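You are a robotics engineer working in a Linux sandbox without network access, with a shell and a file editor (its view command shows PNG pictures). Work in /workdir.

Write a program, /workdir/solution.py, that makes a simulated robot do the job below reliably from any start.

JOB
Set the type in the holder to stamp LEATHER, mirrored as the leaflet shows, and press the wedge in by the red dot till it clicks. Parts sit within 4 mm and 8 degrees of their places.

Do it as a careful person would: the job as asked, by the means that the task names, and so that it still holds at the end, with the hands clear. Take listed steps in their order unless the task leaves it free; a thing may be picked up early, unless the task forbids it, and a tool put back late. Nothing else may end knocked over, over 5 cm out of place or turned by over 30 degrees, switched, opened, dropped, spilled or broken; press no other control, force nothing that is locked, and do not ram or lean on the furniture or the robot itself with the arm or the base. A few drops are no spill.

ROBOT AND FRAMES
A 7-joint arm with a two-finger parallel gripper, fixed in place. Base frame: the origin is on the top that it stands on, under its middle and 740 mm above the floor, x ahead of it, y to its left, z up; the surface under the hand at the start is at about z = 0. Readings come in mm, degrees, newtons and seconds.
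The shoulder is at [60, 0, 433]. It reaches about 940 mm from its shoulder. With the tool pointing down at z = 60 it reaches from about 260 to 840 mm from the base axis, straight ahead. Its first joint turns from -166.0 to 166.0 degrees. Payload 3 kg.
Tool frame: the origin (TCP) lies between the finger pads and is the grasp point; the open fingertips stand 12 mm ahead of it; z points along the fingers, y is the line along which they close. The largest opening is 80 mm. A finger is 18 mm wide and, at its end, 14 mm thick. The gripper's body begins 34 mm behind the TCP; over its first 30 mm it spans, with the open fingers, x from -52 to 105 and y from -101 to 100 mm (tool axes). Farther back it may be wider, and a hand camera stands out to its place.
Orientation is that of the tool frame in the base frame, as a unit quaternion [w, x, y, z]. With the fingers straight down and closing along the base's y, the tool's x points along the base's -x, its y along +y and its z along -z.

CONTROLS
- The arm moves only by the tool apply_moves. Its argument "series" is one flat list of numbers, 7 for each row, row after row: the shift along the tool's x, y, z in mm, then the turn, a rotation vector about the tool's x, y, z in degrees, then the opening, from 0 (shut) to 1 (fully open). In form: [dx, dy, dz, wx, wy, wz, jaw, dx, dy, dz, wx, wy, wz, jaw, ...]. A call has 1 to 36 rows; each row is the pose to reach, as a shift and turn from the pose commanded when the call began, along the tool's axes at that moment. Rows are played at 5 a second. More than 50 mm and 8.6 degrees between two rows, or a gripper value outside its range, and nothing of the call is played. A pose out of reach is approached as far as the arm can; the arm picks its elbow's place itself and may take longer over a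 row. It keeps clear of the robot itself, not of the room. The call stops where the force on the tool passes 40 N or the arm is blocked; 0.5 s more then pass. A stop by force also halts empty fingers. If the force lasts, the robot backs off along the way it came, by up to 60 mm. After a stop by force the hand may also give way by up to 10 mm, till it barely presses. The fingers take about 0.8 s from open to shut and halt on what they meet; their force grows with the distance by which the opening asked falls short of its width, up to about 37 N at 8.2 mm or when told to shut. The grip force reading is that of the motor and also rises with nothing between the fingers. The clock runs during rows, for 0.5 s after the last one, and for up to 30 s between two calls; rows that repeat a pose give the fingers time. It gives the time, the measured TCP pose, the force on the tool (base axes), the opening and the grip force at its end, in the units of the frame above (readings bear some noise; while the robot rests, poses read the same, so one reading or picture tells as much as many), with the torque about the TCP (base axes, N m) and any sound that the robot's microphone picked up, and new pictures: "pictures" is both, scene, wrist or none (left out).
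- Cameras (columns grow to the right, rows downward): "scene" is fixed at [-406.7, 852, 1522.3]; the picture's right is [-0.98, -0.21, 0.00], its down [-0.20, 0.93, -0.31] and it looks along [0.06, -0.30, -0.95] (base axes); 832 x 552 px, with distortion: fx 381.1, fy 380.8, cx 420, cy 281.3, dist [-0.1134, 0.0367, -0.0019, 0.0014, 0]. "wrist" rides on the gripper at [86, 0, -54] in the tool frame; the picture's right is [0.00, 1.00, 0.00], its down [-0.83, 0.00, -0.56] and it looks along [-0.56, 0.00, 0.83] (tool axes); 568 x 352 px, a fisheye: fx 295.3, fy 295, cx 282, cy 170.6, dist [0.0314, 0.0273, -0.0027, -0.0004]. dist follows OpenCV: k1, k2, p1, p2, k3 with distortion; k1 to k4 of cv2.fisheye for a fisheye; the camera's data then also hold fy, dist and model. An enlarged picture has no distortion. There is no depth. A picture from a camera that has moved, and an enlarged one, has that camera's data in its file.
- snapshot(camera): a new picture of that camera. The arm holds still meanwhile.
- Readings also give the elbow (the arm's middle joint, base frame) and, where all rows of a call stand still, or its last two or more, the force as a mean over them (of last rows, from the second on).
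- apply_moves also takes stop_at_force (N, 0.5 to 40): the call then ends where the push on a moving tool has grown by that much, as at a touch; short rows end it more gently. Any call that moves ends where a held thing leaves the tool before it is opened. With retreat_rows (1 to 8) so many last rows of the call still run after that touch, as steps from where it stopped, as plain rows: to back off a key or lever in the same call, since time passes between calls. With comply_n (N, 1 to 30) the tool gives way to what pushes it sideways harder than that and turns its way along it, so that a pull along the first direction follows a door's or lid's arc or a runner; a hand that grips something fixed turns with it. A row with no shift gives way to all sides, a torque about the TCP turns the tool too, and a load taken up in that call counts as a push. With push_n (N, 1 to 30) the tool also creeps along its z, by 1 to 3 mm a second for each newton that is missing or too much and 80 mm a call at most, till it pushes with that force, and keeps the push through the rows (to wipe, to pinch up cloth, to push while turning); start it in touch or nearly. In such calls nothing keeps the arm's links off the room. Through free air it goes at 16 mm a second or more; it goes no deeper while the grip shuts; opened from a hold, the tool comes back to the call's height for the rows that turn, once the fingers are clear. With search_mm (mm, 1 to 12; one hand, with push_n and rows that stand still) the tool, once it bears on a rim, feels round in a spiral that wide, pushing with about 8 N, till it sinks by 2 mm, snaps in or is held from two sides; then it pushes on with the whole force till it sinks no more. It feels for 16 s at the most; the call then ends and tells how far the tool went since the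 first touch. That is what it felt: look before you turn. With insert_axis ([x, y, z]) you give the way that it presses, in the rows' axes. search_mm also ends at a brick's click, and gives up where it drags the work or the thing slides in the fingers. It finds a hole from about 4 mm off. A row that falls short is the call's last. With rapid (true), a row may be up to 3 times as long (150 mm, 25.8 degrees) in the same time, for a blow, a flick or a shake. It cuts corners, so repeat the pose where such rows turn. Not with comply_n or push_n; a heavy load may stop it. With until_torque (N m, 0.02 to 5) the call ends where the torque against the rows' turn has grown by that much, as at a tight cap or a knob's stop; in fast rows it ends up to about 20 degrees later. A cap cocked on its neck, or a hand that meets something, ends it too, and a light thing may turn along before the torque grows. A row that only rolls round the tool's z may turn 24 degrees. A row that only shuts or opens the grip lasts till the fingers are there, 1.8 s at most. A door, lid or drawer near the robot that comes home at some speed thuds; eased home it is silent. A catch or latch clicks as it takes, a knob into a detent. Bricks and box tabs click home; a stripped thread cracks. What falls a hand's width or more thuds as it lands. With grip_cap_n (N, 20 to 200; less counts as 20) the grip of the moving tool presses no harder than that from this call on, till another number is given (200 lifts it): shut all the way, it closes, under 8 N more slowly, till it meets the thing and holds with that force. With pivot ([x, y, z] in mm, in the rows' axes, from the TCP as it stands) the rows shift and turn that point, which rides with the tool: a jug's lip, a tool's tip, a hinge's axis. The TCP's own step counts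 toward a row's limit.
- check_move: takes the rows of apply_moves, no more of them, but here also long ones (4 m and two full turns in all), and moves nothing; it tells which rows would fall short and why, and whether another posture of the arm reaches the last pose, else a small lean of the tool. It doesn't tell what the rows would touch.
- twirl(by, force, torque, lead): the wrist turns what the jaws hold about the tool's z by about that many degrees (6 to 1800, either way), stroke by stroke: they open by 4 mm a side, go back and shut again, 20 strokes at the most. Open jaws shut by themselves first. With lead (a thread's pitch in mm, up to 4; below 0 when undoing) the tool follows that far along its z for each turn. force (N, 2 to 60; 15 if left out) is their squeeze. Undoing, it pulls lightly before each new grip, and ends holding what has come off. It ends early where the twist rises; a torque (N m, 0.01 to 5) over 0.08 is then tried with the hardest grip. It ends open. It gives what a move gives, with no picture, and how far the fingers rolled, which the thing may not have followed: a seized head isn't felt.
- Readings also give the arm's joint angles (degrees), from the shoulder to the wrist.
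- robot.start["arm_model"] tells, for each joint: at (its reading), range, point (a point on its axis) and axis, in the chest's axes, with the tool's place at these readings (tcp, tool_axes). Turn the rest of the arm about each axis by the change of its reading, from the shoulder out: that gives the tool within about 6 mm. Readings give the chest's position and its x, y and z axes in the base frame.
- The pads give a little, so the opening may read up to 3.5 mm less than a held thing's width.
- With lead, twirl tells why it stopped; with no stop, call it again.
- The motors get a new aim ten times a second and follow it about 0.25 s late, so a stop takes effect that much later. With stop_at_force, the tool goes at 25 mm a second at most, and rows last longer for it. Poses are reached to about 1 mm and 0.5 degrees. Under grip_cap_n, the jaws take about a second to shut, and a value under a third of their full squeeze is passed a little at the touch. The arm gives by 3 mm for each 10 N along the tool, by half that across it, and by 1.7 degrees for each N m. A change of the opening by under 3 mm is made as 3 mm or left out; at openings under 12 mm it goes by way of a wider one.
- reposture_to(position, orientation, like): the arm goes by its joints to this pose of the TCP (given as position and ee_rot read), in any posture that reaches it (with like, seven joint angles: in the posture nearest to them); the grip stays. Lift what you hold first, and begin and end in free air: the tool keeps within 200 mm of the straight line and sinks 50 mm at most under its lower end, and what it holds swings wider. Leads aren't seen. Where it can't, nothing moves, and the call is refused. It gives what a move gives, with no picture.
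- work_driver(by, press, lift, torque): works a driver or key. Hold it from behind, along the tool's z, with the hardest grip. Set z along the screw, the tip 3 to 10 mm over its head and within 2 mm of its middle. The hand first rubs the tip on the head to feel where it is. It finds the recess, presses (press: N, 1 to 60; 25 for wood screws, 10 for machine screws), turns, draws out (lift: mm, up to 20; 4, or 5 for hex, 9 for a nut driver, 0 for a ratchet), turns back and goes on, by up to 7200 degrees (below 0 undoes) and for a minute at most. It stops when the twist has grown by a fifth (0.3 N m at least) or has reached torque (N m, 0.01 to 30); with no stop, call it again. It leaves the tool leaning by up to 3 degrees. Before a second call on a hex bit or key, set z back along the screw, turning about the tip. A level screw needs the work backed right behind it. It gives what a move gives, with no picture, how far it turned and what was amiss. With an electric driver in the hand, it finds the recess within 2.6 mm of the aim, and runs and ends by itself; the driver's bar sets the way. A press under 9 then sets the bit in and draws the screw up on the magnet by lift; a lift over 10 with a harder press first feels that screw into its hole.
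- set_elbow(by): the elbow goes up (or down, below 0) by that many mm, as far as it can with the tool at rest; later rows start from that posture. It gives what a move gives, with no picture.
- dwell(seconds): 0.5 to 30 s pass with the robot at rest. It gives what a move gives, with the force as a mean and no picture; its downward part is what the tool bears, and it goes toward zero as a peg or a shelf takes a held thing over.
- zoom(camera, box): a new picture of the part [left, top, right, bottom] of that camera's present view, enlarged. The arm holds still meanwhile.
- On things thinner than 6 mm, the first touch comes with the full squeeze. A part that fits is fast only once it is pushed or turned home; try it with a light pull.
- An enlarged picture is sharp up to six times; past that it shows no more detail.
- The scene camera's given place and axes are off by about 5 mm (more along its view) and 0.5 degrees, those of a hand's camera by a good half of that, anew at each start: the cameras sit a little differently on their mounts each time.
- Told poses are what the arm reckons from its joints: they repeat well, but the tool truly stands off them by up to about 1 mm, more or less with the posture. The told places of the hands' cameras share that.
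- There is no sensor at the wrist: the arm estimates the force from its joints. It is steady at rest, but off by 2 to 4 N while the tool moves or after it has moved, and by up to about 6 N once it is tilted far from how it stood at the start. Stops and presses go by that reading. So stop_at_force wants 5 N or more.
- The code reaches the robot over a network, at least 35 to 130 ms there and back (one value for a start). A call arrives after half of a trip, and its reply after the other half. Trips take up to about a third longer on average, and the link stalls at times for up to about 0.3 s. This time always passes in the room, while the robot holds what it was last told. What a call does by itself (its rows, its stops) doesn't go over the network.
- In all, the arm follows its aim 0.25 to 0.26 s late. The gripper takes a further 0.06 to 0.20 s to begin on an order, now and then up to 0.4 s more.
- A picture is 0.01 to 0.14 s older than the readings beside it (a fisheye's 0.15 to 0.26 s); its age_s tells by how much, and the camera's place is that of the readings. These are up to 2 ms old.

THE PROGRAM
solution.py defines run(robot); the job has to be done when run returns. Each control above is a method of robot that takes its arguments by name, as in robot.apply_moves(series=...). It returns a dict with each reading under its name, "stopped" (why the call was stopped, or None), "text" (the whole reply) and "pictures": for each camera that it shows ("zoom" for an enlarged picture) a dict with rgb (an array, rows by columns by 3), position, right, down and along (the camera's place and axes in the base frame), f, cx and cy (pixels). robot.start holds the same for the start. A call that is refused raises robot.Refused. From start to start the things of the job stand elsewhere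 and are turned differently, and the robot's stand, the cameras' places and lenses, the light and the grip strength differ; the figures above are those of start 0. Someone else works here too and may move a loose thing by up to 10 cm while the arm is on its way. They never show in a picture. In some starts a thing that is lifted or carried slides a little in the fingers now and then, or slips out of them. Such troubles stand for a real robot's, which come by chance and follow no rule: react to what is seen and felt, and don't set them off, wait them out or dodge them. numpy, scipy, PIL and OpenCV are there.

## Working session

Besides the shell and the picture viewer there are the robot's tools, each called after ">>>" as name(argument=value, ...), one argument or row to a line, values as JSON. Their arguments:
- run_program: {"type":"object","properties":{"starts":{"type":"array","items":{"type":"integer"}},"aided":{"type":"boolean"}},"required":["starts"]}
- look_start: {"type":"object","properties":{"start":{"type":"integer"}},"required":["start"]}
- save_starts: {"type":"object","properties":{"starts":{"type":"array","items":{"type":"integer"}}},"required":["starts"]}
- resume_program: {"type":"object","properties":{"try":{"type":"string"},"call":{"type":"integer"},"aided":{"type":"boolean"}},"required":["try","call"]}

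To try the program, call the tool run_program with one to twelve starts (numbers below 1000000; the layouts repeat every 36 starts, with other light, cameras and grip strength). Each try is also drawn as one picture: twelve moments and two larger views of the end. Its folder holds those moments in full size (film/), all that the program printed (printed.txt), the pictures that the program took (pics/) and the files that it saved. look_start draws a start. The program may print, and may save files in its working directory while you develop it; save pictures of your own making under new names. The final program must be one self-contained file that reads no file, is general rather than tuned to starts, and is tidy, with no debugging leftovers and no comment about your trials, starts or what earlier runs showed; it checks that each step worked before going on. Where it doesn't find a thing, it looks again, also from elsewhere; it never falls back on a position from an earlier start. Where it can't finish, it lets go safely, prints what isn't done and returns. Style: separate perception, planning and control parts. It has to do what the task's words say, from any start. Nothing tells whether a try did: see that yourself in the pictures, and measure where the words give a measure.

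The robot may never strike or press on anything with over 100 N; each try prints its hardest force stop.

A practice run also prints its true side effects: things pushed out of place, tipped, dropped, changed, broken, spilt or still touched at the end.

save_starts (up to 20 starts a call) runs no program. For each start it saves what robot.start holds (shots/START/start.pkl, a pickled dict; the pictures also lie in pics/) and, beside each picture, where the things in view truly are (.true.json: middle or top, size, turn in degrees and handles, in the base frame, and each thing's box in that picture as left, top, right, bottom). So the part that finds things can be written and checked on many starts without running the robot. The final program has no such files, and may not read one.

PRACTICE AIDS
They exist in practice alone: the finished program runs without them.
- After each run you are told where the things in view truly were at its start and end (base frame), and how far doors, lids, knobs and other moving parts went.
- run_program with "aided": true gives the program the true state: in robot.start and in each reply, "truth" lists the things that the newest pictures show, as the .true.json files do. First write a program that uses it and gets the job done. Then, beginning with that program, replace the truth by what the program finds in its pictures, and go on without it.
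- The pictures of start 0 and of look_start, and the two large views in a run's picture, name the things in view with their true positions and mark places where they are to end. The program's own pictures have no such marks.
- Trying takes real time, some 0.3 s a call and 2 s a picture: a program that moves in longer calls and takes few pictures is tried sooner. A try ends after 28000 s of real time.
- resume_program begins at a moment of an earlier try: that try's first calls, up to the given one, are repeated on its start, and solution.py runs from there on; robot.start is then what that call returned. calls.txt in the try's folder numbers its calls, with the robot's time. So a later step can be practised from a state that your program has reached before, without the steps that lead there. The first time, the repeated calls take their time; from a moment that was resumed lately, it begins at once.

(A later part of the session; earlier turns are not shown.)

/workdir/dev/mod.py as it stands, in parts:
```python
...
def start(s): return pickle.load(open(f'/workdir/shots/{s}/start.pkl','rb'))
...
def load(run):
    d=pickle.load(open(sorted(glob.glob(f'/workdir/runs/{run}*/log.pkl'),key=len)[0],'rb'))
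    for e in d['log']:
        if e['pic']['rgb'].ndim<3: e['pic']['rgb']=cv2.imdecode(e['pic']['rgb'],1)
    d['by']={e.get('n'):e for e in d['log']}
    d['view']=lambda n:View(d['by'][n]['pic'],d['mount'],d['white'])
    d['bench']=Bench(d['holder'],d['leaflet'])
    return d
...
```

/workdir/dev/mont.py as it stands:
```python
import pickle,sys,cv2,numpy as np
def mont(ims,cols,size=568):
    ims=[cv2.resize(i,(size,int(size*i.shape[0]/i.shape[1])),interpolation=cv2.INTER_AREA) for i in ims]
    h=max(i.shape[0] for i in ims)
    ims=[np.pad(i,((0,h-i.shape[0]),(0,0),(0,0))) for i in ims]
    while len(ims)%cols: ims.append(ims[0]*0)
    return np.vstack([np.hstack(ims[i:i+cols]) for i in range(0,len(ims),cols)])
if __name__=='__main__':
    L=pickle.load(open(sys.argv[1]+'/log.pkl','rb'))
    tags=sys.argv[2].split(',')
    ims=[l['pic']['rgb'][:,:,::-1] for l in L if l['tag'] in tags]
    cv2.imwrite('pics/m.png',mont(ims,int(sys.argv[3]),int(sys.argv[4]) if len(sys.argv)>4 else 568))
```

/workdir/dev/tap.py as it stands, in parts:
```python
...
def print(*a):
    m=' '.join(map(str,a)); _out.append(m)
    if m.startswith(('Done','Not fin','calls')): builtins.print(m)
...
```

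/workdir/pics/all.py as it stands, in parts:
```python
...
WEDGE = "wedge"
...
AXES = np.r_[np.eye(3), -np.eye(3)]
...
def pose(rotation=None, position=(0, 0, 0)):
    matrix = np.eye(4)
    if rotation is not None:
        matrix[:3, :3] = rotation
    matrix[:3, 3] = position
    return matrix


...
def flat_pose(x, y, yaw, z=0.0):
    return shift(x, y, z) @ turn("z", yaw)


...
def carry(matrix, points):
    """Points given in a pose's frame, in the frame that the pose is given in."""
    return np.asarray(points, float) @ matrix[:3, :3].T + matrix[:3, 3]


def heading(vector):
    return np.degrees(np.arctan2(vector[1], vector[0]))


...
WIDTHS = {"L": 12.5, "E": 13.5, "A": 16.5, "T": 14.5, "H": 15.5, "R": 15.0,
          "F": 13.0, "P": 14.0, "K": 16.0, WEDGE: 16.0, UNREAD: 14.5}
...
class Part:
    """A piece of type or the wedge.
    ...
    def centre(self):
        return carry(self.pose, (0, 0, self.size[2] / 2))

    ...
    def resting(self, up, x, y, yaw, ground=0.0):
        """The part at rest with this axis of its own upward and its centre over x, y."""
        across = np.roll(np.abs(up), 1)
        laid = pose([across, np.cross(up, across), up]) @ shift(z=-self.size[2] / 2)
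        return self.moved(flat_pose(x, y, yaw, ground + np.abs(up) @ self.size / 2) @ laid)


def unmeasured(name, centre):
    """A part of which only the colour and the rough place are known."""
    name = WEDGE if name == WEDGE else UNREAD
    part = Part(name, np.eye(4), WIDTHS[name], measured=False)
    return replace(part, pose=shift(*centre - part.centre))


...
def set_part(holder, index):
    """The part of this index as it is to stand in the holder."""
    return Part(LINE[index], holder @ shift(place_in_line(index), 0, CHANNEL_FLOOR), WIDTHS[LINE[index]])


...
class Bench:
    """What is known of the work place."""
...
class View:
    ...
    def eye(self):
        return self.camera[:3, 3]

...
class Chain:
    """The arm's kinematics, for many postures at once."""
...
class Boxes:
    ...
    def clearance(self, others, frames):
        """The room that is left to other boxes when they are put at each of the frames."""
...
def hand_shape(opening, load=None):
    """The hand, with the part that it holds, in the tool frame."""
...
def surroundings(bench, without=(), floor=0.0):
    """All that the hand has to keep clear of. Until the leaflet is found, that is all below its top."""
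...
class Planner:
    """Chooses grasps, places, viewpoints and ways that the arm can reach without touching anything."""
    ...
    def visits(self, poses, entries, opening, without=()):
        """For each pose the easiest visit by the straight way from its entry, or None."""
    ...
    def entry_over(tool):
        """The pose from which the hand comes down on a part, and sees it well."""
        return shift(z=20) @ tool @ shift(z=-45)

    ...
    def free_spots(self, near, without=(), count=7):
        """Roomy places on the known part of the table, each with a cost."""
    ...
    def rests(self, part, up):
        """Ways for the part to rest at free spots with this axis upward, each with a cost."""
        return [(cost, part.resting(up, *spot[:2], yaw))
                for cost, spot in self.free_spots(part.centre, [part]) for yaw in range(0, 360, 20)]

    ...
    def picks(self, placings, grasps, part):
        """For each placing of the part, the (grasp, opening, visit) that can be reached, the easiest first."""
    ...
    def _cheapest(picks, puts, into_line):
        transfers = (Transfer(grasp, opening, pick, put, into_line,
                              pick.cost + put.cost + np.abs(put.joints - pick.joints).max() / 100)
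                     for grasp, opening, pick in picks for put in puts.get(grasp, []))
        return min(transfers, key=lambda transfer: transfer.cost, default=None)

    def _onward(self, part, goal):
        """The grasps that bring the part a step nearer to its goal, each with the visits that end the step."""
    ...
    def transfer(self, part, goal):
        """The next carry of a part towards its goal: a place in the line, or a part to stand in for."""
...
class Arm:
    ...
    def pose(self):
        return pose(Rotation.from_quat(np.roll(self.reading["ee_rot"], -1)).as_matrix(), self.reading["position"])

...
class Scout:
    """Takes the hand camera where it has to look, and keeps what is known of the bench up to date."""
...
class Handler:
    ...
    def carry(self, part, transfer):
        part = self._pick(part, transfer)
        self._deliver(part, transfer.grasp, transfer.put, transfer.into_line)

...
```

```bash
cd /workdir && sed -n 196,232p src/21_plan.py && cat dev/mk.sh dev/sub.py dev/tap.py dev/drop.py dev/tr.sh dev/mod.py dev/t20.py dev/t2.py dev/t14.py
```

```text
            room[(np.abs(poses - failed)[:, :3] < (0.03, 0.03, 0.03, 6.0)).all((1, 2))] = 0
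        for forearm_roll in (0, 70, -70, 130, -130):
            live = np.array([index for index in np.flatnonzero(room > 0) if visits[index] is None], int)
            if not len(live):
                break
            inner, reached = self.chain.solve(poses[live], self.chain.seeds(poses[live], forearm_roll))
            live, inner = live[reached], inner[reached]
            if not len(live):
                continue
            outer, reached = self.chain.solve(entries[live], inner)
            arm_room = np.minimum(self._arm_room(inner, around), self._arm_room(outer, around) - 5)
            slack = np.minimum(np.minimum(inner, outer) - self.chain.low, self.chain.high - np.maximum(inner, outer))
            cost = (np.abs(outer[:, 2]) / 60 + np.abs(outer[:, 4]) / 120 + np.maximum(0, 1 - slack.min(1) / 6)
                    + 1.5 * np.maximum(0, 1 - room[live] / 3) + np.maximum(0, 1 - arm_room / 20)
                    + np.maximum(0, 1 - inner[:, 3] / 35) + np.maximum(0, -inner[:, 1] - 30) / 10)
            for k in np.flatnonzero(reached & (arm_room > 0) & (np.abs(outer - inner).max(1) < 40)):
                visits[live[k]] = Visit(poses[live[k]], entries[live[k]], outer[k], cost[k])
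        return visits

    @staticmethod
    def entry_over(tool):
        """The pose from which the hand comes down on a part, and sees it well."""
        return shift(z=20) @ tool @ shift(z=-45)

    def viewpoint(self, target, joints, yaws, tilts=(0,), distances=(150,), opening=FULL_OPENING):
        """The easiest pose with the camera aimed at the target; earlier choices are preferred."""
        choices = list(itertools.product(enumerate(yaws), enumerate(tilts), enumerate(distances)))
        poses = [tool_pose(target, yaw, tilt) @ shift(*-carry(HAND_CAMERA, (0, 0, distance)))
                 for (_, yaw), (_, tilt), (_, distance) in choices]
        ranked = [(visit.cost + sum(rank for rank, _ in choice) + np.abs(visit.joints - joints).max() / 200, visit)
                  for choice, visit in zip(choices, self.visits(poses, poses, opening)) if visit]
        return min(ranked, key=lambda pair: pair[0], default=(0, None))[1]

    def route(self, joints, visit, opening, load=None):
        """Postures that lead by free ways from these joints to the visit's, or None."""
        hand, around = hand_shape(opening, load), surroundings(self.bench, floor=FACE_HEIGHT)
        ends = np.array([joints, visit.joints])
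#!/bin/sh
cd /workdir; cat src/*.py dev/tap.py $1 > solution.py; python3 -c "import ast;ast.parse(open('solution.py').read())"
def sub(f,a,b):
    p='/workdir/src/'+f; s=open(p).read(); assert s.count(a)==1,(f,s.count(a),a[:60]); open(p,'w').write(s.replace(a,b))
def between(f,a,b,new):
    p='/workdir/src/'+f; s=open(p).read(); assert s.count(a)==1,(f,s.count(a),a[:60]); i=s.index(a); j=s.index(b,i+1) if b else len(s); open(p,'w').write(s[:i]+new+s[j:])


import pickle,time,traceback,sys
np.set_printoptions(suppress=True,precision=1,linewidth=200)
import builtins
_out=[]
def print(*a):
    m=' '.join(map(str,a)); _out.append(m)
    if m.startswith(('Done','Not fin','calls')): builtins.print(m)
class Tap:
    def __init__(s,robot):
        s._r=robot; s.start=robot.start; s.Refused=robot.Refused; s.log=[]; s.last=robot.start; s.n=0
    def __getattr__(s,n):
        def f(**k):
            s.n+=1
            try: r=getattr(s._r,n)(**k)
            except s.Refused as e:
                print('     #%d REFUSED'%s.n,n,str(e)[:200],np.array(s.last['joint angles']),np.array(k.get('like',0)),np.array(k.get('position',0))); raise
            if 'position' in r: s.last=r
            fr=[x.name for x in traceback.extract_stack()[:-1]]
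            for c,p in (r.get('pictures') or {}).items():
                tr=r.get('truth') or []; tr=tr if isinstance(tr,list) else tr['things']
                p=dict(p); 
                s.log.append(dict(tag='/'.join(x for x in fr[-5:] if x not in('zoom','look','close_view','run','_step','<module>')),n=s.n,cam=c,pic=p,pos=s.last['position'],rot=s.last['ee_rot'],j=s.last['joint angles'],w=s.last['gripper_width'],truth=tr))
            if n in('apply_moves','reposture_to') and (r['stopped'] or 'heard' in r['text'] or 'reach' in r['text'] or ('_insert' in fr[-4:] and 'stop_at_force' in k) or 'press_wedge' in fr[-4:]):
                H=JOB.bench.holder if JOB.bench.holder is not None else np.eye(4)
                print('     #%d t=%.0f'%(s.n,r['t']),fr[-3],carry(inverse(H),r['position']),'F',np.array(r['ft_force'])@H[:3,:3],'w',r['gripper_width'],(r['stopped'] or '')[:44],[l[:70] for l in r['text'].splitlines() if l.startswith('heard') or 'reach' in l])
            return r
        return f
def desc(p):
    if not isinstance(p,Part): return str(p)
    return '%s%s%s'%(p.name[:5]+'~'*p.doubtful,p.centre.round().astype(int),(' up%s yaw%.0f'%(p.up.astype(int),heading(p.pose[:3,0 if p.upright else 2]))+(' lean%.0f'%np.degrees(np.arccos(min(1,p.pose[2,:3]@p.up))) if p.pose[2,:3]@p.up<.999 else '')) if p.measured else '?')
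def trace(cls,name,before=None,after=None):
    old=getattr(cls,name)
    def w(self,*a,**k):
        if before: print('#%d t=%.0f'%(TAP.n,TAP.last['t']),name,before(self,*a,**k))
        r=old(self,*a,**k)
        if after:
            m=after(self,r,*a)
            if m: print('   ',name,'->',m)
        return r
    setattr(cls,name,w)
_seen=set()
def news(self,r,*a):
    global _seen
    now=set(self.bench.loose); m=' '.join('+'+desc(p).replace(' up[0 0 1]','') for p in now-_seen)+' '+' '.join('-'+p.name[:5] for p in _seen-now); _seen=now
    return m.strip()
tl=lambda T:np.degrees(np.arctan2(T[2,0],-T[2,2]))
trace(Handler,'carry',lambda s,p,t:'%s %s tilt %.0f->%.0f cost %.1f to %s'%(desc(p),'LINE' if t.into_line else 'table',tl(t.pick.pose),tl(t.put.pose),t.cost,t.put.pose[:3,3]))
trace(Handler,'press_wedge',lambda s:'')
trace(Scout,'scan',None,news)
def truth_near(p):
    ts=[t for t in TAP.log[-1]['truth'] if 'centre' in t]
    if not ts: return ''
    t=min(ts,key=lambda t:np.linalg.norm(np.array(t['centre'])-p.centre))
    return ' TRUE '+str({k:v for k,v in t.items() if k not in('box','handles')})
trace(Scout,'examine',lambda s,p:desc(p),lambda s,r,p:news(s,r)+truth_near(p))
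trace(Scout,'search',lambda s,n:n)
trace(Scout,'look_over',lambda s,p,side=0:p)
trace(Scout,'check',None,lambda s,r,p:(_seen.discard(p),_seen.add(r),_seen.discard(r),'%s moved %s'%(desc(r),r.centre-p.centre))[-1])
trace(Scout,'read_line',None,lambda s,r:'%s of %d'%(sorted(r),len(s.bench.line)))
trace(Handler,'unload',lambda s:'')
trace(Scout,'calibrate',None,lambda s,r:'holder %s %.1f leaflet %s %.0f mount %s t=%.0f'%(s.bench.holder[:2,3],heading(s.bench.holder[:3,0]),carry(s.bench.leaflet,(0,96.5,0))[:2],heading(s.bench.leaflet[:3,0]),to_vector(s.arm.mount),TAP.last['t']))
trace(Scout,'face',None,lambda s,r,*a:'' if r else 'NO VIEW')
_ar=as_read; _co=channel_offset
def as_read(view,expected,bench):
    r=_ar(view,expected,bench)
    if 'insert' in sys._getframe(1).f_code.co_name: print('    seen',expected.name,None if r is None else to_vector(inverse(expected.pose)@r.pose)[[0,1,5]])
    return r
def channel_offset(*a):
    r=_co(*a); print('    channel',r and round(r,2)); return r
_run=run; _Job=Job
def Job(robot):
    global JOB
    JOB=_Job(robot); return JOB
def run(robot):
    global TAP
    TAP=Tap(robot); t0=time.process_time(); _seen.clear(); _out.clear()
    try: _run(TAP)
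    finally:
        print('calls',TAP.n,'pics',len(TAP.log),'t',TAP.last['t'],'cpu %.0f'%(time.process_time()-t0),'setbacks',sum(m.startswith('Trying') for m in _out),'slips',sum('slipped' in m for m in _out),'refusals',sum('REFUSED' in m for m in _out))
        open('trace.txt','w').write('\n'.join(_out)+'\n')
        for e in TAP.log: e['pic']['rgb']=cv2.imencode('.png',e['pic']['rgb'])[1]
        pickle.dump(dict(log=TAP.log,mount=JOB.arm.mount,white=JOB.arm.white,holder=JOB.bench.holder,leaflet=JOB.bench.leaflet),open('log.pkl','wb'))

# ---- practice only: let parts fall over the holder to exercise the recovery
_ins=Handler._insert; _drops={}
def _insert(self,load,put):
    if not _drops.get('job') is JOB: _drops.clear(); _drops.update(job=JOB,rng=np.random.default_rng(int(abs(TAP.start['position'][0]*10+TAP.start['pictures']['wrist']['rgb'].sum()))),n=0,seen={})
    rng=_drops['rng']; i=len(self.bench.line)
    if _drops['n']<DROPS and _drops['seen'].get(i,0)<1 and rng.random()<0.75:
        _drops['n']+=1; _drops['seen'][i]=1
        off=np.array([rng.uniform(-25,20),rng.normal(0,10),rng.uniform(-21,0)]); off[2]=max(off[2],-8) if off[0]>-8 and i else off[2]; rot=np.array([rng.normal(0,4),rng.normal(0,8),rng.normal(0,14)])
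        try: self.arm.move(shift(*self.bench.holder[:3,:3]@off)@self.arm.commanded@from_vector(np.r_[0,0,0,rot]))
        except OutOfReach: pass
        self.arm.set_opening(30)
        print('DROP',load.name,off,rot)
        raise Slipped('dropped for practice')
    return _ins(self,load,put)
Handler._insert=_insert
DROPS=6
#!/bin/sh
# short trace
for r in "$@"; do echo "== $r"; grep -v "REFUSED\|_insert \[.*\[\]$\|^    check -> \|^    channel\|^    seen .* \[" /workdir/runs/$r/trace.txt | sed 's/stopped in row [0-9]*: the force on the tool cha[a-z]*/touch/; s/ up\[0 0 1\]//g; s/  */ /g' | cut -c1-${W:-210}; done
import glob,sys,pickle,time,json
sys.path.insert(0,'/workdir/dev')
from mont import mont
exec(compile(''.join(open(f).read() for f in sorted(glob.glob('/workdir/src/*.py'))),'/workdir/pics/all.py','exec'))
open('/workdir/pics/all.py','w').write(''.join(open(f).read() for f in sorted(glob.glob('/workdir/src/*.py'))))
np.set_printoptions(suppress=True,precision=2,linewidth=200)
def start(s): return pickle.load(open(f'/workdir/shots/{s}/start.pkl','rb'))
def things(s):
    th={}
    for c in ('scene','wrist'):
        for t in json.load(open(f'/workdir/shots/{s}/pics/000_{c}.true.json'))['things']: th[(t['name'],tuple(t['centre']))]=t
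    return list(th.values())
def xyy(T): return np.array([T[0,3],T[1,3],heading(T[:3,0])])
def show(ims,cols,size): cv2.imwrite('/workdir/pics/m.png',mont([np.ascontiguousarray(i[...,::-1]) for i in ims],cols,size))

def load(run):
    d=pickle.load(open(sorted(glob.glob(f'/workdir/runs/{run}*/log.pkl'),key=len)[0],'rb'))
    for e in d['log']:
        if e['pic']['rgb'].ndim<3: e['pic']['rgb']=cv2.imdecode(e['pic']['rgb'],1)
    d['by']={e.get('n'):e for e in d['log']}
    d['view']=lambda n:View(d['by'][n]['pic'],d['mount'],d['white'])
    d['bench']=Bench(d['holder'],d['leaflet'])
    return d
def overlay(v,parts):
    im=v.rgb.copy()
    for p,col in zip(parts,[(0,255,0),(0,255,255),(255,0,255)]*9):
        if p is None: continue
        P=p.outline; H=ConvexHull(P); px=v.project(carry(p.pose,P))
        for k,nb in enumerate(H.neighbors):
            for j,m in enumerate(nb):
                if H.equations[k,:3]@H.equations[m,:3]<.99:
                    a,b=np.delete(H.simplices[k],j); cv2.line(im,tuple(map(int,px[a])),tuple(map(int,px[b])),col,1,cv2.LINE_AA)
        cv2.circle(im,tuple(map(int,v.project(carry(p.pose,(0,0,p.size[2]))))),5,col,2)
    return im
from mod import *
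cases=[('026_start61',652,665,3),('026_start61',273,301,1),('026_start61',451,476,2),('026_start39',438,458,5),('026_start39',184,195,2),('026_start61',318,338,1),('026_start39',324,344,4)]
L={r:load(r) for r in {c[0] for c in cases}}
def case(k):
    r,lo,hi,n=cases[k]; d=L[r]; b=Bench(d['holder'],d['leaflet']); b.line=[set_part(b.holder,i) for i in range(n)]
    es=[e for e in d['log'] if lo<e['n']<=hi and e['tag'].endswith('examine')]
    vs=[d['view'](e['n']) for e in es]
    e0=[e for e in d['log'] if lo<e['n']<=hi and e['cam']=='wrist'][0]
    rough=min(unexplained(d['view'](e0['n']),b),key=lambda p:np.linalg.norm(p.centre-b.holder[:3,3])); b.loose=[rough]
    t=min([t for t in es[0]['truth'] if 'centre' in t and t.get('tilt',0)>5],key=lambda t:np.linalg.norm(t['centre']-rough.centre))
    return vs,rough,b,t
def desc(p): return p and '%s%s %s z%s tilt %.0f'%(p.name[:3],'~'*p.doubtful,p.centre.round(1),p.pose[:3,2].round(2),np.degrees(np.arccos(p.pose[2,2])))
if __name__=='__main__':
    ims=[]
    for k in map(int,sys.argv[1:]):
        vs,rough,b,t=case(k); print(k,t['centre'],t['tilt'],t['foot_top_z'],len(vs))
        for n in sorted({2,3,len(vs)}):
            t0=time.time(); p=identify(vs[:n],rough,b); print('   ',n,desc(p),'%.1fs'%(time.time()-t0))
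        ims+=([overlay(v,[p]) for v in vs]+[np.zeros_like(vs[0].rgb)]*6)[:6]
    show(ims,6,280)
from mod import *
import stats
R=pickle.load(open('/workdir/dev/holders.pkl','rb'))
def bench_of(s):
    T=things(s); P=[t for t in T if 'leaflet' not in t['name']]
    g=lambda n:np.array([t['centre'][:2] for t in T if n in t['name']]).mean(0)
    mid=(g(' l ')+g(' r ')+g(' a ')+g(' h '))/4
    c=min([q for q in R[s][0]+R[s][1]],key=lambda q:np.hypot(q[1]-mid[0],q[2]-mid[1])-q[0]*300)
    yaw=round(c[3]/45)*45
    H=flat_pose(c[1],c[2],yaw)
    if carry(inverse(H),(*g(' a '),0))[0]<0: H=H@turn('z',180)
    if s==0: H=flat_pose(245.8,23.5,-90)
    if s==1: H=flat_pose(438.1,-91.4,-45)
    b=Bench(H)
    lf=[t for t in T if 'leaf' in t['name']]
    b.leaflet=flat_pose(*lf[0]['centre'][:2],lf[0]['yaw'])@shift(0,-96.5) if lf else H@shift(0,290-96.5)
    for t in P:
        n=WEDGE if 'wedge' in t['name'] else t['name'].split()[1].upper()
        if n==WEDGE: p=flat_pose(*t['centre'][:2],t['yaw'],8)@turn('y',-90)@shift(z=-10.5)
        else: p=flat_pose(*t['centre'][:2],t['yaw'])
        b.loose.append(Part(n,p,WIDTHS[n]))
    b.table_points=[p.centre for p in b.loose]+list(carry(H,box_corners((-99,-40,0),(99,40,0))))+list(carry(b.leaflet,[(-210,0,0),(210,0,0)]))
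    return b
def simulate(s,b=None):
    b=b or bench_of(s); st=start(s); pl=Planner(Chain(st),b)
    v=pl.viewpoint(b.holder[:3,3],np.array(st['joint angles']),[xyy(b.holder)[2]+k for k in (90,0,180,-90)],(0,15,30),(250,))
    q=v.joints; out=[]; t0=time.time(); tmax=rmax=0
    for i,n in enumerate(LINE):
        c=[p for p in b.loose if p.name==n]
        if not c: out.append(n+'?'); b.line.append(Part(n,b.holder@shift(place_in_line(i),0,24),WIDTHS[n])); continue
        p=c[0]; txt=n[0]+':'
        for k in range(5):
            t=time.time(); tr=pl.transfer(p,i); tmax=max(tmax,time.time()-t)
            if tr is None: txt+='FAIL'; b.loose.remove(p); break
            t=time.time(); r1=pl.route(q,tr.pick,tr.opening); rmax=max(rmax,time.time()-t)
            b.loose.remove(p); load=p.moved(inverse(tr.grasp.hold))
            t=time.time(); r2=pl.route(tr.pick.joints,tr.put,tr.grasp.width,load); rmax=max(rmax,time.time()-t); q=tr.put.joints
            tl=np.degrees(np.arctan2(tr.pick.pose[2,0],-tr.pick.pose[2,2]))
            txt+=f"{'I' if tr.into_line else 's'}({tl:.0f}|{tr.pick.cost:.1f},{tr.put.cost:.1f}"+''.join('' if r==[] else ' NOROUTE' if r is None else f' v{len(r)}' for r in (r1,r2))+')'
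            if len(sys.argv)==2: print(n,tr.pick.joints.round(),tr.put.joints.round(),tr.put.pose[:3,2],tr.put.pose[:3,3])
            p=p.moved(tr.put.pose@inverse(tr.grasp.hold))
            if tr.into_line: b.line.append(p); break
            p=p.resting(p.up,*p.centre[:2],heading(p.pose[:3,:3]@np.roll(np.abs(p.up),1))); b.loose.append(p)
        out.append(txt)
    print(s,' '.join(out),round(time.time()-t0,1),round(tmax,1),round(rmax,1),flush=True)
if __name__=='__main__':
    for s in map(int,sys.argv[1:]) if len(sys.argv)>1 else range(36): simulate(s)
from t2 import *
s=int(sys.argv[1]); b=bench_of(s); st=start(s); pl=Planner(Chain(st),b)
tgt=carry(b.holder,(0,0,20))
for dist in (160,200,260,300,380):
    print('dist',dist)
    for tilt in (-15,0,15,30):
        line=''
        for yaw in range(-180,180,30):
            T=tool_pose(tgt,yaw,tilt)@shift(*-carry(HAND_CAMERA,(0,0,dist)))
            v,=pl.visits(T,T,80)
            room=surroundings(b).clearance(hand_shape(80),T[None])[0]
            line+=' %5s'%('%.1f'%v.cost if v else 'hand' if room<=5 else 'arm')
        print('  %4d'%tilt,line)
```

```bash
cd /workdir && ls runs | tail -30; ls shots | head -50; ls runs/026_start39; W=170 dev/tr.sh runs/026_start39 | head -150
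```

```text
011_start1
012_start1
012_start2
013_start1
014_start1
015_start1
016_start0
016_start1
016_start13
016_start7
017_start0
018_start0
019_start2
020_start2
021_start0
021_start2
022_start0
023_start0
024_start36
024_start39
024_start40
024_start61
025_start39
025_start4
025_start5
025_start61
026_start39
026_start4
026_start5
026_start61
0
1
10
11
12
13
14
15
16
17
18
19
2
20
21
22
23
24
25
26
27
28
29
3
30
31
32
33
34
35
4
5
6
7
8
9
calls.txt
film
film.png
log.pkl
pics
printed.txt
solution.py
trace.txt
== runs/026_start39grep: /workdir/runs/runs/026_start39/trace.txt: No such file or directory
```

```bash
cd /workdir && W=190 dev/tr.sh 026_start39 | awk 'NR<6 || NR>95' | head -110
```

```text
== 026_start39
 calibrate -> holder [474.5 245.1] 0.0 leaflet [604.4 502.9] 10 mount [-1.8 2.1 3.2 0.1 0.2 -0.2] t=44
#24 t=44 look_over [184.5 215.1 0. ]
 scan -> +E[336 284 12] yaw73 +E[506 135 12] yaw-161 +T[386 330 12] yaw135 +R[229 327 12] yaw-14 +F[224 226 12] yaw-3 +L[184 419 12] yaw-44
#33 t=47 look_over [474.5 215.1 0. ]
 #471 t=733 _set_down [-165.1 150.6 21.4] F [ 0.2 -0.2 1.3] w 24.5 touch []
 read_line -> [0, 1, 2, 3, 4] of 5
 scan -> +unrea[309 395 8]?
#477 t=740 examine unrea[309 395 8]?
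 scan -> +unrea[312 390 10]? -unrea
 examine -> +E[311 392 7] up[1 0 0] yaw-79 -unrea TRUE {'name': 'letter e type', 'centre': [312.0, 391.0, 7.0], 'size': [14.0, 18.0, 23.0], 'yaw': -80.0, 'tilt': 90, 'foot_top_z': [0.0, 14.0
#486 t=749 carry E[311 392 7] up[1 0 0] yaw-79 table tilt -0->-0 cost 12.8 to [309.4 395.1 14.5]
 #498 t=772 _set_down [-164.9 150.3 14.3] F [ 1.1 1.9 -0.6] w 22.8 touch []
#500 t=775 examine unrea[309 395 7]?
 scan -> +unrea[310 395 10]?
 examine -> +E[309 396 7] up[1 0 0] yaw-89 -unrea TRUE {'name': 'letter e type', 'centre': [310.0, 396.0, 7.0], 'size': [14.0, 18.0, 23.0], 'yaw': -90.0, 'tilt': 90, 'foot_top_z': [0.0, 14.0
#509 t=785 carry E[309 396 7] up[1 0 0] yaw-89 table tilt -0->-0 cost 12.7 to [309.4 395.1 14.5]
 #519 t=803 _pick [-165.4 150.9 71.2] F [ 0.4 1. -0.1] w 0.0 stopped in row 5: the held thing left the to []
Trying again: the part slipped out of the fingers.
#520 t=804 look_over [309. 396. 71.2]
 scan -> +unrea[301 403 10]?
#524 t=807 examine unrea[301 403 10]?
 scan -> +unrea[302 403 10]? -unrea
 examine -> +E[301 404 7] up[1 0 0] yaw-83 -unrea TRUE {'name': 'letter e type', 'centre': [302.0, 403.0, 7.0], 'size': [14.0, 18.0, 23.0], 'yaw': 96.0, 'tilt': 90, 'foot_top_z': [0.0, 14.0]
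#533 t=816 carry E[301 404 7] up[1 0 0] yaw-83 table tilt -0->-0 cost 12.7 to [309.4 395.1 14.5]
 #546 t=840 _set_down [-164.6 150.5 14.5] F [ 0.7 -0.3 0.1] w 22.8 touch []
#548 t=843 examine unrea[309 395 7]?
 scan -> +unrea[310 395 10]?
 examine -> +E[309 397 7] up[1 0 0] yaw-89 -unrea TRUE {'name': 'letter e type', 'centre': [310.0, 396.0, 7.0], 'size': [14.0, 18.0, 23.0], 'yaw': -90.0, 'tilt': 90, 'foot_top_z': [0.0, 14.0
#557 t=853 carry E[309 397 7] up[1 0 0] yaw-89 table tilt -0->-0 cost 12.7 to [309.4 395.1 14.5]
 #570 t=876 _set_down [-165.1 150.2 14.3] F [ 0.3 -0.4 -0.2] w 23.0 touch []
#572 t=880 examine unrea[309 395 7]?
 scan -> +unrea[310 395 10]?
 examine -> +E[309 396 7] up[1 0 0] yaw-89 -unrea TRUE {'name': 'letter e type', 'centre': [310.0, 396.0, 7.0], 'size': [14.0, 18.0, 23.0], 'yaw': -91.0, 'tilt': 90, 'foot_top_z': [0.0, 14.0
#581 t=889 carry E[309 396 7] up[1 0 0] yaw-89 table tilt -0->-0 cost 12.7 to [309.4 395.1 14.5]
 #594 t=914 _set_down [-165. 150.2 14.4] F [0.6 0.9 0.8] w 22.8 touch []
#596 t=917 examine unrea[309 395 7]?
 scan -> +unrea[310 394 10]?
 examine -> +E[309 396 7] up[1 0 0] yaw-89 -unrea TRUE {'name': 'letter e type', 'centre': [310.0, 396.0, 7.0], 'size': [14.0, 18.0, 23.0], 'yaw': -90.0, 'tilt': 90, 'foot_top_z': [0.0, 14.0
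#605 t=926 carry E[309 396 7] up[1 0 0] yaw-89 table tilt -0->-0 cost 12.7 to [309.4 395.1 14.5]
 #618 t=950 _set_down [-164.8 150.3 14.3] F [-0.4 0. 0.1] w 22.8 touch []
#620 t=953 examine unrea[309 395 7]?
 scan -> +unrea[310 395 10]?
 examine -> +E[309 396 7] up[1 0 0] yaw-89 -unrea TRUE {'name': 'letter e type', 'centre': [310.0, 396.0, 7.0], 'size': [14.0, 18.0, 23.0], 'yaw': -90.0, 'tilt': 90, 'foot_top_z': [0.0, 14.0
#629 t=962 carry E[309 396 7] up[1 0 0] yaw-89 table tilt -0->-0 cost 12.7 to [309.4 395.1 14.5]
 #642 t=986 _set_down [-164.7 150.3 14.8] F [0.2 0.8 1.2] w 23.0 touch []
#644 t=989 examine unrea[309 395 7]?
 scan -> +unrea[310 395 10]?
 examine -> +E[309 397 7] up[1 0 0] yaw-89 -unrea TRUE {'name': 'letter e type', 'centre': [310.0, 396.0, 7.0], 'size': [14.0, 18.0, 23.0], 'yaw': -91.0, 'tilt': 90, 'foot_top_z': [0.0, 14.0
#653 t=999 carry E[309 397 7] up[1 0 0] yaw-89 table tilt -0->-0 cost 12.7 to [309.4 395.1 14.5]
 #666 t=1023 _set_down [-164.9 150.1 14.1] F [1.7 0.2 0.9] w 22.8 touch []
#668 t=1027 examine unrea[309 395 7]?
 scan -> +unrea[310 395 10]?
 examine -> +E[309 397 7] up[1 0 0] yaw-89 -unrea TRUE {'name': 'letter e type', 'centre': [310.0, 396.0, 7.0], 'size': [14.0, 18.0, 23.0], 'yaw': -90.0, 'tilt': 90, 'foot_top_z': [0.0, 14.0
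#677 t=1036 carry E[309 397 7] up[1 0 0] yaw-89 table tilt -0->-0 cost 12.7 to [309.4 395.1 14.5]
 #689 t=1057 _set_down [-165.2 150.1 52.9] F [0.1 1.3 0.5] w 0.0 stopped in row 6: the held thing left the to []
Trying again: the part slipped out of the fingers.
#690 t=1058 look_over [309.2 395.2 52.9]
 scan -> +unrea[319 395 10]?
#694 t=1062 examine unrea[319 395 10]?
 scan -> +unrea[320 395 10]? -unrea
 examine -> +E[319 396 7] up[1 0 0] yaw-89 -unrea TRUE {'name': 'letter e type', 'centre': [320.0, 396.0, 7.0], 'size': [14.0, 18.0, 23.0], 'yaw': -170.0, 'tilt': 90, 'foot_top_z': [0.0, 14.
#703 t=1071 carry E[319 396 7] up[1 0 0] yaw-89 table tilt -0->-0 cost 12.7 to [309.4 395.1 14.5]
 #716 t=1096 _set_down [-165. 150. 14.4] F [ 1. -0.2 0.7] w 22.8 touch []
#718 t=1099 examine unrea[309 395 7]?
 scan -> +unrea[310 394 10]?
 examine -> +E[309 396 7] up[1 0 0] yaw-88 -unrea TRUE {'name': 'letter e type', 'centre': [311.0, 395.0, 7.0], 'size': [14.0, 18.0, 23.0], 'yaw': -90.0, 'tilt': 90, 'foot_top_z': [0.0, 14.0
#728 t=1110 carry E[309 396 7] up[1 0 0] yaw-88 table tilt -0->-0 cost 12.7 to [309.4 395.1 14.5]
 #741 t=1134 _set_down [-164.7 150.1 14.4] F [-0.5 0.9 0.2] w 22.8 touch []
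#743 t=1137 examine unrea[309 395 7]?
 scan -> +unrea[310 395 10]?
 examine -> +E[309 396 7] up[1 0 0] yaw-89 -unrea TRUE {'name': 'letter e type', 'centre': [310.0, 396.0, 7.0], 'size': [14.0, 18.0, 23.0], 'yaw': -90.0, 'tilt': 90, 'foot_top_z': [0.0, 14.0
#752 t=1148 carry E[309 396 7] up[1 0 0] yaw-89 table tilt -0->-0 cost 12.7 to [309.4 395.1 14.5]
 #765 t=1172 _set_down [-164.9 150.3 14.1] F [1.6 0.3 0.4] w 22.8 touch []
#767 t=1175 examine unrea[309 395 7]?
 scan -> +unrea[310 395 10]?
 examine -> +E[309 396 7] up[1 0 0] yaw-89 -unrea TRUE {'name': 'letter e type', 'centre': [310.0, 396.0, 7.0], 'size': [14.0, 18.0, 23.0], 'yaw': -90.0, 'tilt': 90, 'foot_top_z': [0.0, 14.0
#776 t=1185 carry E[309 396 7] up[1 0 0] yaw-89 table tilt -0->-0 cost 12.7 to [309.4 395.1 14.5]
 #789 t=1209 _set_down [-164.6 150.1 14.6] F [1.3 1.3 0.4] w 22.8 touch []
#791 t=1212 examine unrea[309 395 7]?
 scan -> +unrea[311 395 10]?
 examine -> +E[310 397 7] up[1 0 0] yaw-89 -unrea TRUE {'name': 'letter e type', 'centre': [311.0, 396.0, 7.0], 'size': [14.0, 18.0, 23.0], 'yaw': -90.0, 'tilt': 90, 'foot_top_z': [0.0, 14.0
#800 t=1222 carry E[310 397 7] up[1 0 0] yaw-89 table tilt -0->-0 cost 12.7 to [309.4 395.1 14.5]
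 #813 t=1247 _set_down [-164.6 150. 14.3] F [ 1.9 -0.3 0.2] w 22.8 touch []
#815 t=1250 examine unrea[309 395 7]?
 scan -> +unrea[311 394 10]?
 examine -> +E[310 396 7] up[1 0 0] yaw-89 -unrea TRUE {'name': 'letter e type', 'centre': [311.0, 395.0, 7.0], 'size': [14.0, 18.0, 23.0], 'yaw': -91.0, 'tilt': 90, 'foot_top_z': [0.0, 14.0
#824 t=1260 carry E[310 396 7] up[1 0 0] yaw-89 table tilt -0->-0 cost 12.7 to [309.4 395.1 14.5]
 #837 t=1284 _set_down [-164.8 150. 14. ] F [ 1.9 0.1 -0.6] w 22.8 touch []
#839 t=1287 examine unrea[309 395 7]?
 scan -> +unrea[310 395 10]?
 examine -> +E[309 396 7] up[1 0 0] yaw-89 -unrea TRUE {'name': 'letter e type', 'centre': [310.0, 396.0, 7.0], 'size': [14.0, 18.0, 23.0], 'yaw': -90.0, 'tilt': 90, 'foot_top_z': [0.0, 14.0
#848 t=1297 carry E[309 396 7] up[1 0 0] yaw-89 table tilt -0->-0 cost 12.7 to [309.4 395.1 14.5]
 #861 t=1321 _set_down [-165.2 150. 14.1] F [1.2 0.8 1.2] w 22.8 touch []
#863 t=1324 examine unrea[309 395 7]?
 scan -> +unrea[310 394 10]?
 examine -> +E[309 396 7] up[1 0 0] yaw-89 -unrea TRUE {'name': 'letter e type', 'centre': [310.0, 395.0, 7.0], 'size': [14.0, 18.0, 23.0], 'yaw': -90.0, 'tilt': 90, 'foot_top_z': [0.0, 14.0
#872 t=1334 carry E[309 396 7] up[1 0 0] yaw-89 table tilt -0->-0 cost 12.7 to [309.4 395.1 14.5]
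 #885 t=1359 _set_down [-164.8 150. 14.5] F [-0.3 0.2 0.1] w 22.8 touch []
#887 t=1362 examine unrea[309 395 7]?
 scan -> +unrea[309 394 10]?
 examine -> +E[309 396 7] up[1 0 0] yaw-89 -unrea TRUE {'name': 'letter e type', 'centre': [310.0, 395.0, 7.0], 'size': [14.0, 18.0, 23.0], 'yaw': -90.0, 'tilt': 90, 'foot_top_z': [0.0, 14.0
#896 t=1372 carry E[309 396 7] up[1 0 0] yaw-89 table tilt -0->-0 cost 12.7 to [309.4 395.1 14.5]
 #909 t=1395 _set_down [-164.6 150.4 14.3] F [-0. -0.5 0.5] w 22.8 touch []
#911 t=1398 examine unrea[309 395 7]?
 scan -> +unrea[310 395 10]?
 examine -> +E[309 396 7] up[1 0 0] yaw-89 -unrea TRUE {'name': 'letter e type', 'centre': [310.0, 396.0, 7.0], 'size': [14.0, 18.0, 23.0], 'yaw': -90.0, 'tilt': 90, 'foot_top_z': [0.0, 14.0
#920 t=1408 carry E[309 396 7] up[1 0 0] yaw-89 table tilt -0->-0 cost 12.7 to [309.4 395.1 14.5]
 #933 t=1433 _set_down [-164.6 150.3 14.1] F [0.7 0.6 0.9] w 22.8 touch []
#935 t=1436 examine unrea[309 395 7]?
```

```bash
cd /workdir && W=230 dev/tr.sh 026_start39 | awk 'NR<=100' | grep -v "_set_down\|_insert\|check"
```

```text
== 026_start39
 calibrate -> holder [474.5 245.1] 0.0 leaflet [604.4 502.9] 10 mount [-1.8 2.1 3.2 0.1 0.2 -0.2] t=44
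#24 t=44 look_over [184.5 215.1 0. ]
 scan -> +E[336 284 12] yaw73 +E[506 135 12] yaw-161 +T[386 330 12] yaw135 +R[229 327 12] yaw-14 +F[224 226 12] yaw-3 +L[184 419 12] yaw-44
#33 t=47 look_over [474.5 215.1 0. ]
 scan -> +P[655 296 12] yaw6 +A[611 300 12] yaw-70 +K[725 226 12] yaw-6
#39 t=52 look_over [764.5 215.1 0. ]
 scan -> +wedge[790 314 10]? +H[815 135 12] yaw-26
#43 t=57 carry L[184 419 12] yaw-44 LINE tilt -0->-0 cost 1.9 to [524.5 245.1 46.5]
DROP L [18.9 11.2 -9.4] [-0.6 12.3 21.9]
Trying again: dropped for practice.
#57 t=80 look_over [543.4 256.5 75.1]
 scan -> +unrea[645 247 10]?
 read_line -> [] of 0
 scan -> +unrea[645 247 10]? -unrea
#66 t=88 examine unrea[645 247 10]?
 scan -> +unrea[646 247 10]? -unrea
 examine -> +L[647 247 6] up[-1 0 0] yaw86 -unrea TRUE {'name': 'letter l type', 'centre': [648.0, 248.0, 6.0], 'size': [12.0, 18.0, 23.0], 'yaw': -165.0, 'tilt': 90, 'foot_top_z': [0.0, 13.0]}
#77 t=105 carry L[647 247 6] up[-1 0 0] yaw86 table tilt -28->55 cost 6.8 to [648.5 132.6 22. ]
Trying again: the part slipped out of the fingers.
 #91 t=127 rise [ 218.1 -151.4 84. ] F [-0.7 0.4 0.2] w 0.0 ['out of reach, approached as far as the arm can: row 2 (row 2: the arm ']
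#91 t=127 look_over [676.3 108.9 67.4]
 scan -> +unrea[682 102 10]?
#95 t=132 examine unrea[682 102 10]?
 scan -> +unrea[681 101 10]? -unrea
 examine -> +L[683 103 6] up[1 0 0] yaw-41 -unrea TRUE {'name': 'letter l type', 'centre': [684.0, 102.0, 6.0], 'size': [12.0, 18.0, 23.0], 'yaw': 130.0, 'tilt': 90, 'foot_top_z': [0.0, 13.0]}
#103 t=140 carry L[683 103 6] up[1 0 0] yaw-41 table tilt -35->55 cost 5.4 to [622.3 137.2 20. ]
#119 t=166 carry L[624 125 12] yaw100 LINE tilt -0->-0 cost 2.2 to [524.5 245.1 46.5]
 scan -> +L[624 125 12] yaw100
#141 t=196 carry E[336 284 12] yaw73 LINE tilt -0->-0 cost 1.6 to [512. 245.1 46.5]
#162 t=223 carry A[611 300 12] yaw-70 LINE tilt -0->-0 cost 1.7 to [498.5 245.1 46.5]
DROP A [-15.5 -7.2 -18.8] [ 1.3 -1.3 -19.3]
Trying again: dropped for practice.
#175 t=242 look_over [483.1 237.8 66.2]
 scan -> +unrea[485 245 34]?
 read_line -> [0, 1] of 2
 scan -> +unrea[484 245 34]? -unrea
#184 t=252 examine unrea[484 245 34]?
 scan -> +unrea[484 245 34]? -unrea
 examine -> +A[483 244 41] up[ 0 -1 0] yaw93 lean35 -unrea TRUE {'name': 'letter a type', 'centre': [484.0, 246.0, 37.0], 'size': [16.0, 18.0, 23.0], 'yaw': 0.0, 'tilt': 58, 'foot_top_z': [24.0, 51.0]}
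#195 t=271 carry A[483 244 41] up[ 0 -1 0] yaw93 lean35 table tilt -0->-0 cost 12.6 to [609.5 125.1 18. ]
 read_line -> [0, 1] of 2
 scan -> +unrea[609 125 10]?
#214 t=302 examine unrea[609 125 10]?
 scan -> +unrea[608 126 10]? -unrea
 examine -> +A[608 126 9] up[ 0 -1 0] yaw80 -unrea TRUE {'name': 'letter a type', 'centre': [609.0, 126.0, 9.0], 'size': [16.0, 18.0, 23.0], 'yaw': -10.0, 'tilt': 90, 'foot_top_z': [0.0, 18.0]}
#225 t=319 carry A[608 126 9] up[ 0 -1 0] yaw80 table tilt 49->-35 cost 5.4 to [619.4 123.4 20.4]
#241 t=349 carry A[610 125 12] yaw80 lean6 LINE tilt -0->-0 cost 2.0 to [498.5 245.1 46.5]
 scan -> +A[610 125 12] yaw80 lean6
#262 t=378 carry T[386 330 12] yaw135 table tilt -0->-0 cost 6.8 to [609.5 125.1 16.1]
 scan -> +wedge[409 249 24]?
#278 t=403 examine wedge[409 249 24]?
 scan -> +T[609 125 12] yaw-0 -wedge
 examine -> TRUE {'name': 'letter a type', 'centre': [500.0, 245.0, 36.0], 'size': [16.0, 18.0, 23.0], 'yaw': 0.0, 'tilt': 0, 'foot_top_z': [24.0, 47.0]}
#281 t=408 carry T[609 125 12] yaw-0 LINE tilt -0->-0 cost 1.2 to [482. 245.1 46.5]
#302 t=435 carry H[815 135 12] yaw-26 LINE tilt -0->-0 cost 1.8 to [467.5 245.1 46.5]
DROP H [ 9.3 -8.9 -6.5] [ 1.1 -6.9 8.3]
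Trying again: dropped for practice.
#315 t=456 look_over [476.5 236.1 78.3]
 scan -> +unrea[430 216 24]?
 read_line -> [0, 1, 2, 3] of 4
 scan -> +unrea[430 215 24]? -unrea
#324 t=464 examine unrea[430 215 24]?
 scan -> +unrea[429 215 24]? -unrea
 examine -> +unrea[430 216 22] up[1 0 0] yaw-6 -unrea TRUE {'name': 'letter h type', 'centre': [431.0, 215.0, 22.0], 'size': [16.0, 18.0, 23.0], 'yaw': -117.0, 'tilt': 90, 'foot_top_z': [14.0, 30.0]}
#344 t=510 carry unrea[430 216 22] up[1 0 0] yaw-6 table tilt -0->-0 cost 12.1 to [608.8 121.2 14.5]
Trying again: the part slipped out of the fingers.
#356 t=535 look_over [608.2 121.9 56.7]
 scan -> +unrea[607 125 10]?
 read_line -> [0, 1, 2, 3] of 4
 scan -> +unrea[606 125 10]? -unrea
#365 t=542 examine unrea[606 125 10]?
 scan -> +unrea[606 125 10]? -unrea
 examine -> +H[607 125 8] up[1 0 0] yaw-9 -unrea TRUE {'name': 'letter h type', 'centre': [608.0, 125.0, 8.0], 'size': [16.0, 18.0, 23.0], 'yaw': -103.0, 'tilt': 90, 'foot_top_z': [0.0, 16.0]}
#379 t=569 carry H[607 125 8] up[1 0 0] yaw-9 table tilt 49->-35 cost 5.5 to [603.8 115.3 20.4]
#395 t=602 carry H[609 124 12] yaw-120 lean6 LINE tilt 6->-0 cost 1.8 to [467.5 245.1 46.5]
 scan -> +H[609 124 12] yaw-120 lean6
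#416 t=629 carry E[506 135 12] yaw-161 LINE tilt -0->-0 cost 2.5 to [452. 245.1 46.5]
DROP E [-9. 8.6 -7.8] [ 0.7 8.5 -3.3]
Trying again: dropped for practice.
#427 t=646 look_over [443.1 253.9 76.5]
 scan -> +E[430 232 36] yaw89 +unrea[431 251 34]?
 read_line -> [0, 1, 2, 3, 4] of 5
 scan -> +unrea[431 251 34]? +E[432 232 36] yaw93 -E -unrea
#438 t=656 examine unrea[431 251 34]?
 scan -> +unrea[432 244 34]? -unrea -E
 examine -> +unrea~[430 243 32] up[1 0 0] yaw180 -unrea TRUE {'name': 'letter e type', 'centre': [432.0, 243.0, 36.0], 'size': [14.0, 18.0, 23.0], 'yaw': 91.0, 'tilt': 57, 'foot_top_z': [24.0, 48.0]}
#458 t=706 carry unrea~[430 243 32] up[1 0 0] yaw180 table tilt -0->-0 cost 3.7 to [309.4 395.1 22. ]
 read_line -> [0, 1, 2, 3, 4] of 5
 scan -> +unrea[309 395 8]?
#477 t=740 examine unrea[309 395 8]?
 scan -> +unrea[312 390 10]? -unrea
```

```bash
cd /workdir && cat > dev/t21.py <<'E'
from mod import *
d=load('026_start39'); b=Bench(d['holder'],d['leaflet']); b.line=[set_part(b.holder,i) for i in range(5)]
def up(n,x,y,yaw): return Part(n,flat_pose(x,y,yaw),WIDTHS[n])
b.loose=[up('R',229,327,-14),up('F',224,226,-3),up('P',655,296,6),up('K',725,226,-6),unmeasured(WEDGE,np.array([790,314,10.]))]
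E=Part('E',np.eye(4),13.5).resting(AXES[0],309,396,0)
print(heading(E.pose[:3,2])); E=E.resting(AXES[0],309,396,-89-heading(E.pose[:3,2])); print(heading(E.pose[:3,2]))
b.loose.append(E)
b.table_points=[*carry(b.holder,[(x,y,0) for x,y in Scout.STATIONS]),*carry(b.leaflet,[(-210,0,0),(210,0,0)]),*[p.centre for p in b.loose],(184,419,12),(815,135,12),(506,135,12),(609,125,10),(683,103,10)]
pl=Planner(Chain(start(3)),b)
if __name__=='__main__':
    print([(round(c,1),s.round()) for c,s in pl.free_spots(E.centre,[E])])
    puts=pl._onward(E,5)
    for g,v in puts.items():
        T=E.pose@g.hold
        print('tilt %.0f'%np.degrees(np.arctan2(T[2,0],-T[2,2])),'yaw %.0f'%heading(-T[:3,0]),g.cost,len(v),min([x.cost for x in v],default=None),[p[2].cost for p in pl.picks([E],[g],E)[0]])
    t0=time.time(); t=pl.transfer(E,5); print(t.cost,t.put.pose[:3,3],time.time()-t0)
E
python3 dev/t21.py
```

```text
90.0
-89.00000000000001
[(np.float64(0.0), array([309., 395.,   0.])), (np.float64(1.3), array([309., 320.,   0.])), (np.float64(1.4), array([609., 125.,   0.])), (np.float64(1.4), array([189., 410.,   0.])), (np.float64(2.5), array([519., 140.,   0.])), (np.float64(2.7), array([309., 245.,   0.])), (np.float64(3.3), array([519., 335.,   0.]))]
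tilt -28 yaw 91 2.52 25 0.8705980830303586 []
tilt -35 yaw 91 1.4000000000000012 22 1.8904280195557241 []
tilt 49 yaw -89 3.16 60 1.2562873820884324 []
tilt 55 yaw -89 2.2 57 2.0042694461709427 []
12.655359600050474 [309.44 395.09  14.5 ] 1.5781395435333252
```

```bash
cd /workdir && cat > dev/t22.py <<'E'
from t21 import *
puts={g:v for g,v in pl._onward(E,5).items() if v}
places=pl.rests(E,E.up)
on=[pl._cheapest(p,puts,False) for p in pl.picks([e for _,e in places],puts,E)]
for k in range(0,len(places),18):
    print(places[k][1].centre.round(),round(places[k][0],1),' '.join('%5.1f'%s.cost if s else '    -' for s in on[k:k+18]))
print([round(heading(p.pose[:3,2])) for _,p in places[:18]])
around=surroundings(b,[E])
for g in puts:
    T=E.pose@g.hold
    print(around.clearance(hand_shape(g.width+10),T[None]), pl.visits(T,pl.entry_over(T),g.width+10,[E]))
    for k,(c,h) in enumerate(zip(around.centres,around.halves)):
        one=copy.copy(around); one.axes,one.centres,one.halves,one.margins=around.axes[k:k+1],around.centres[k:k+1],around.halves[k:k+1],around.margins[k:k+1]
        r=one.clearance(hand_shape(g.width+10),T[None])[0]
        if r<3: print('   ',k,c,h,r)
E
python3 dev/t22.py
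```

```text
90.0
-89.00000000000001
[309. 395.   7.] 0.0     -     -   6.9   7.2   7.3   6.2     -     -   7.5   7.1     -     -     -     -     -     -     -     -
[309. 320.   7.] 1.3     -   7.2   7.4   7.3   7.1   7.8   8.6     -   7.8   7.0   6.3     -     -     -     -     -     -   6.7
[609. 125.   7.] 1.4   6.9   7.0   8.1   6.0   5.7   7.5   6.5   6.2   6.4   6.2   5.9   5.7   5.5   5.5   5.5   5.7   7.0   7.8
[189. 410.   7.] 1.4   5.7   6.2   6.8   7.0   7.2   6.8   6.7   8.7   9.0   7.5   6.8   6.1   6.0   5.8   5.9   5.9   5.8   5.5
[519. 140.   7.] 2.5     -     -     -     -     -     -   7.5   6.8   6.5   6.4   6.1   5.8   5.6   5.5     -     -     -     -
[309. 245.   7.] 2.7   6.0   6.9     -   7.5   7.4     -   9.2     -   7.1   6.7     -     -   6.1     -     -   5.8     -     -
[519. 335.   7.] 3.3     -     -     -     -     -     -     -     -     -     -     -     -     -     -     -     -     -     -
[90, 110, 130, 150, 170, -170, -150, -130, -110, -90, -70, -50, -30, -10, 10, 30, 50, 70]
[-7.15] [None]
    0 [   0.    0. -250.] [2000. 2000.  250.] 1.1793816412382228
    3 [600.69 523.28 108.26] [210.  151.5  50. ] -7.154287835672719
[-1.46] [None]
    0 [   0.    0. -250.] [2000. 2000.  250.] 1.5079840333886523
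    3 [600.69 523.28 108.26] [210.  151.5  50. ] -1.4601895858761793
[-3.67] [None]
    0 [   0.    0. -250.] [2000. 2000.  250.] 2.434900995208011
    7 [229.  327.   11.5] [ 7.5  9.  11.5] -3.6674281731264564
[-7.3] [None]
    0 [   0.    0. -250.] [2000. 2000.  250.] 0.6414542549641737
    7 [229.  327.   11.5] [ 7.5  9.  11.5] -7.3022465690739615
```

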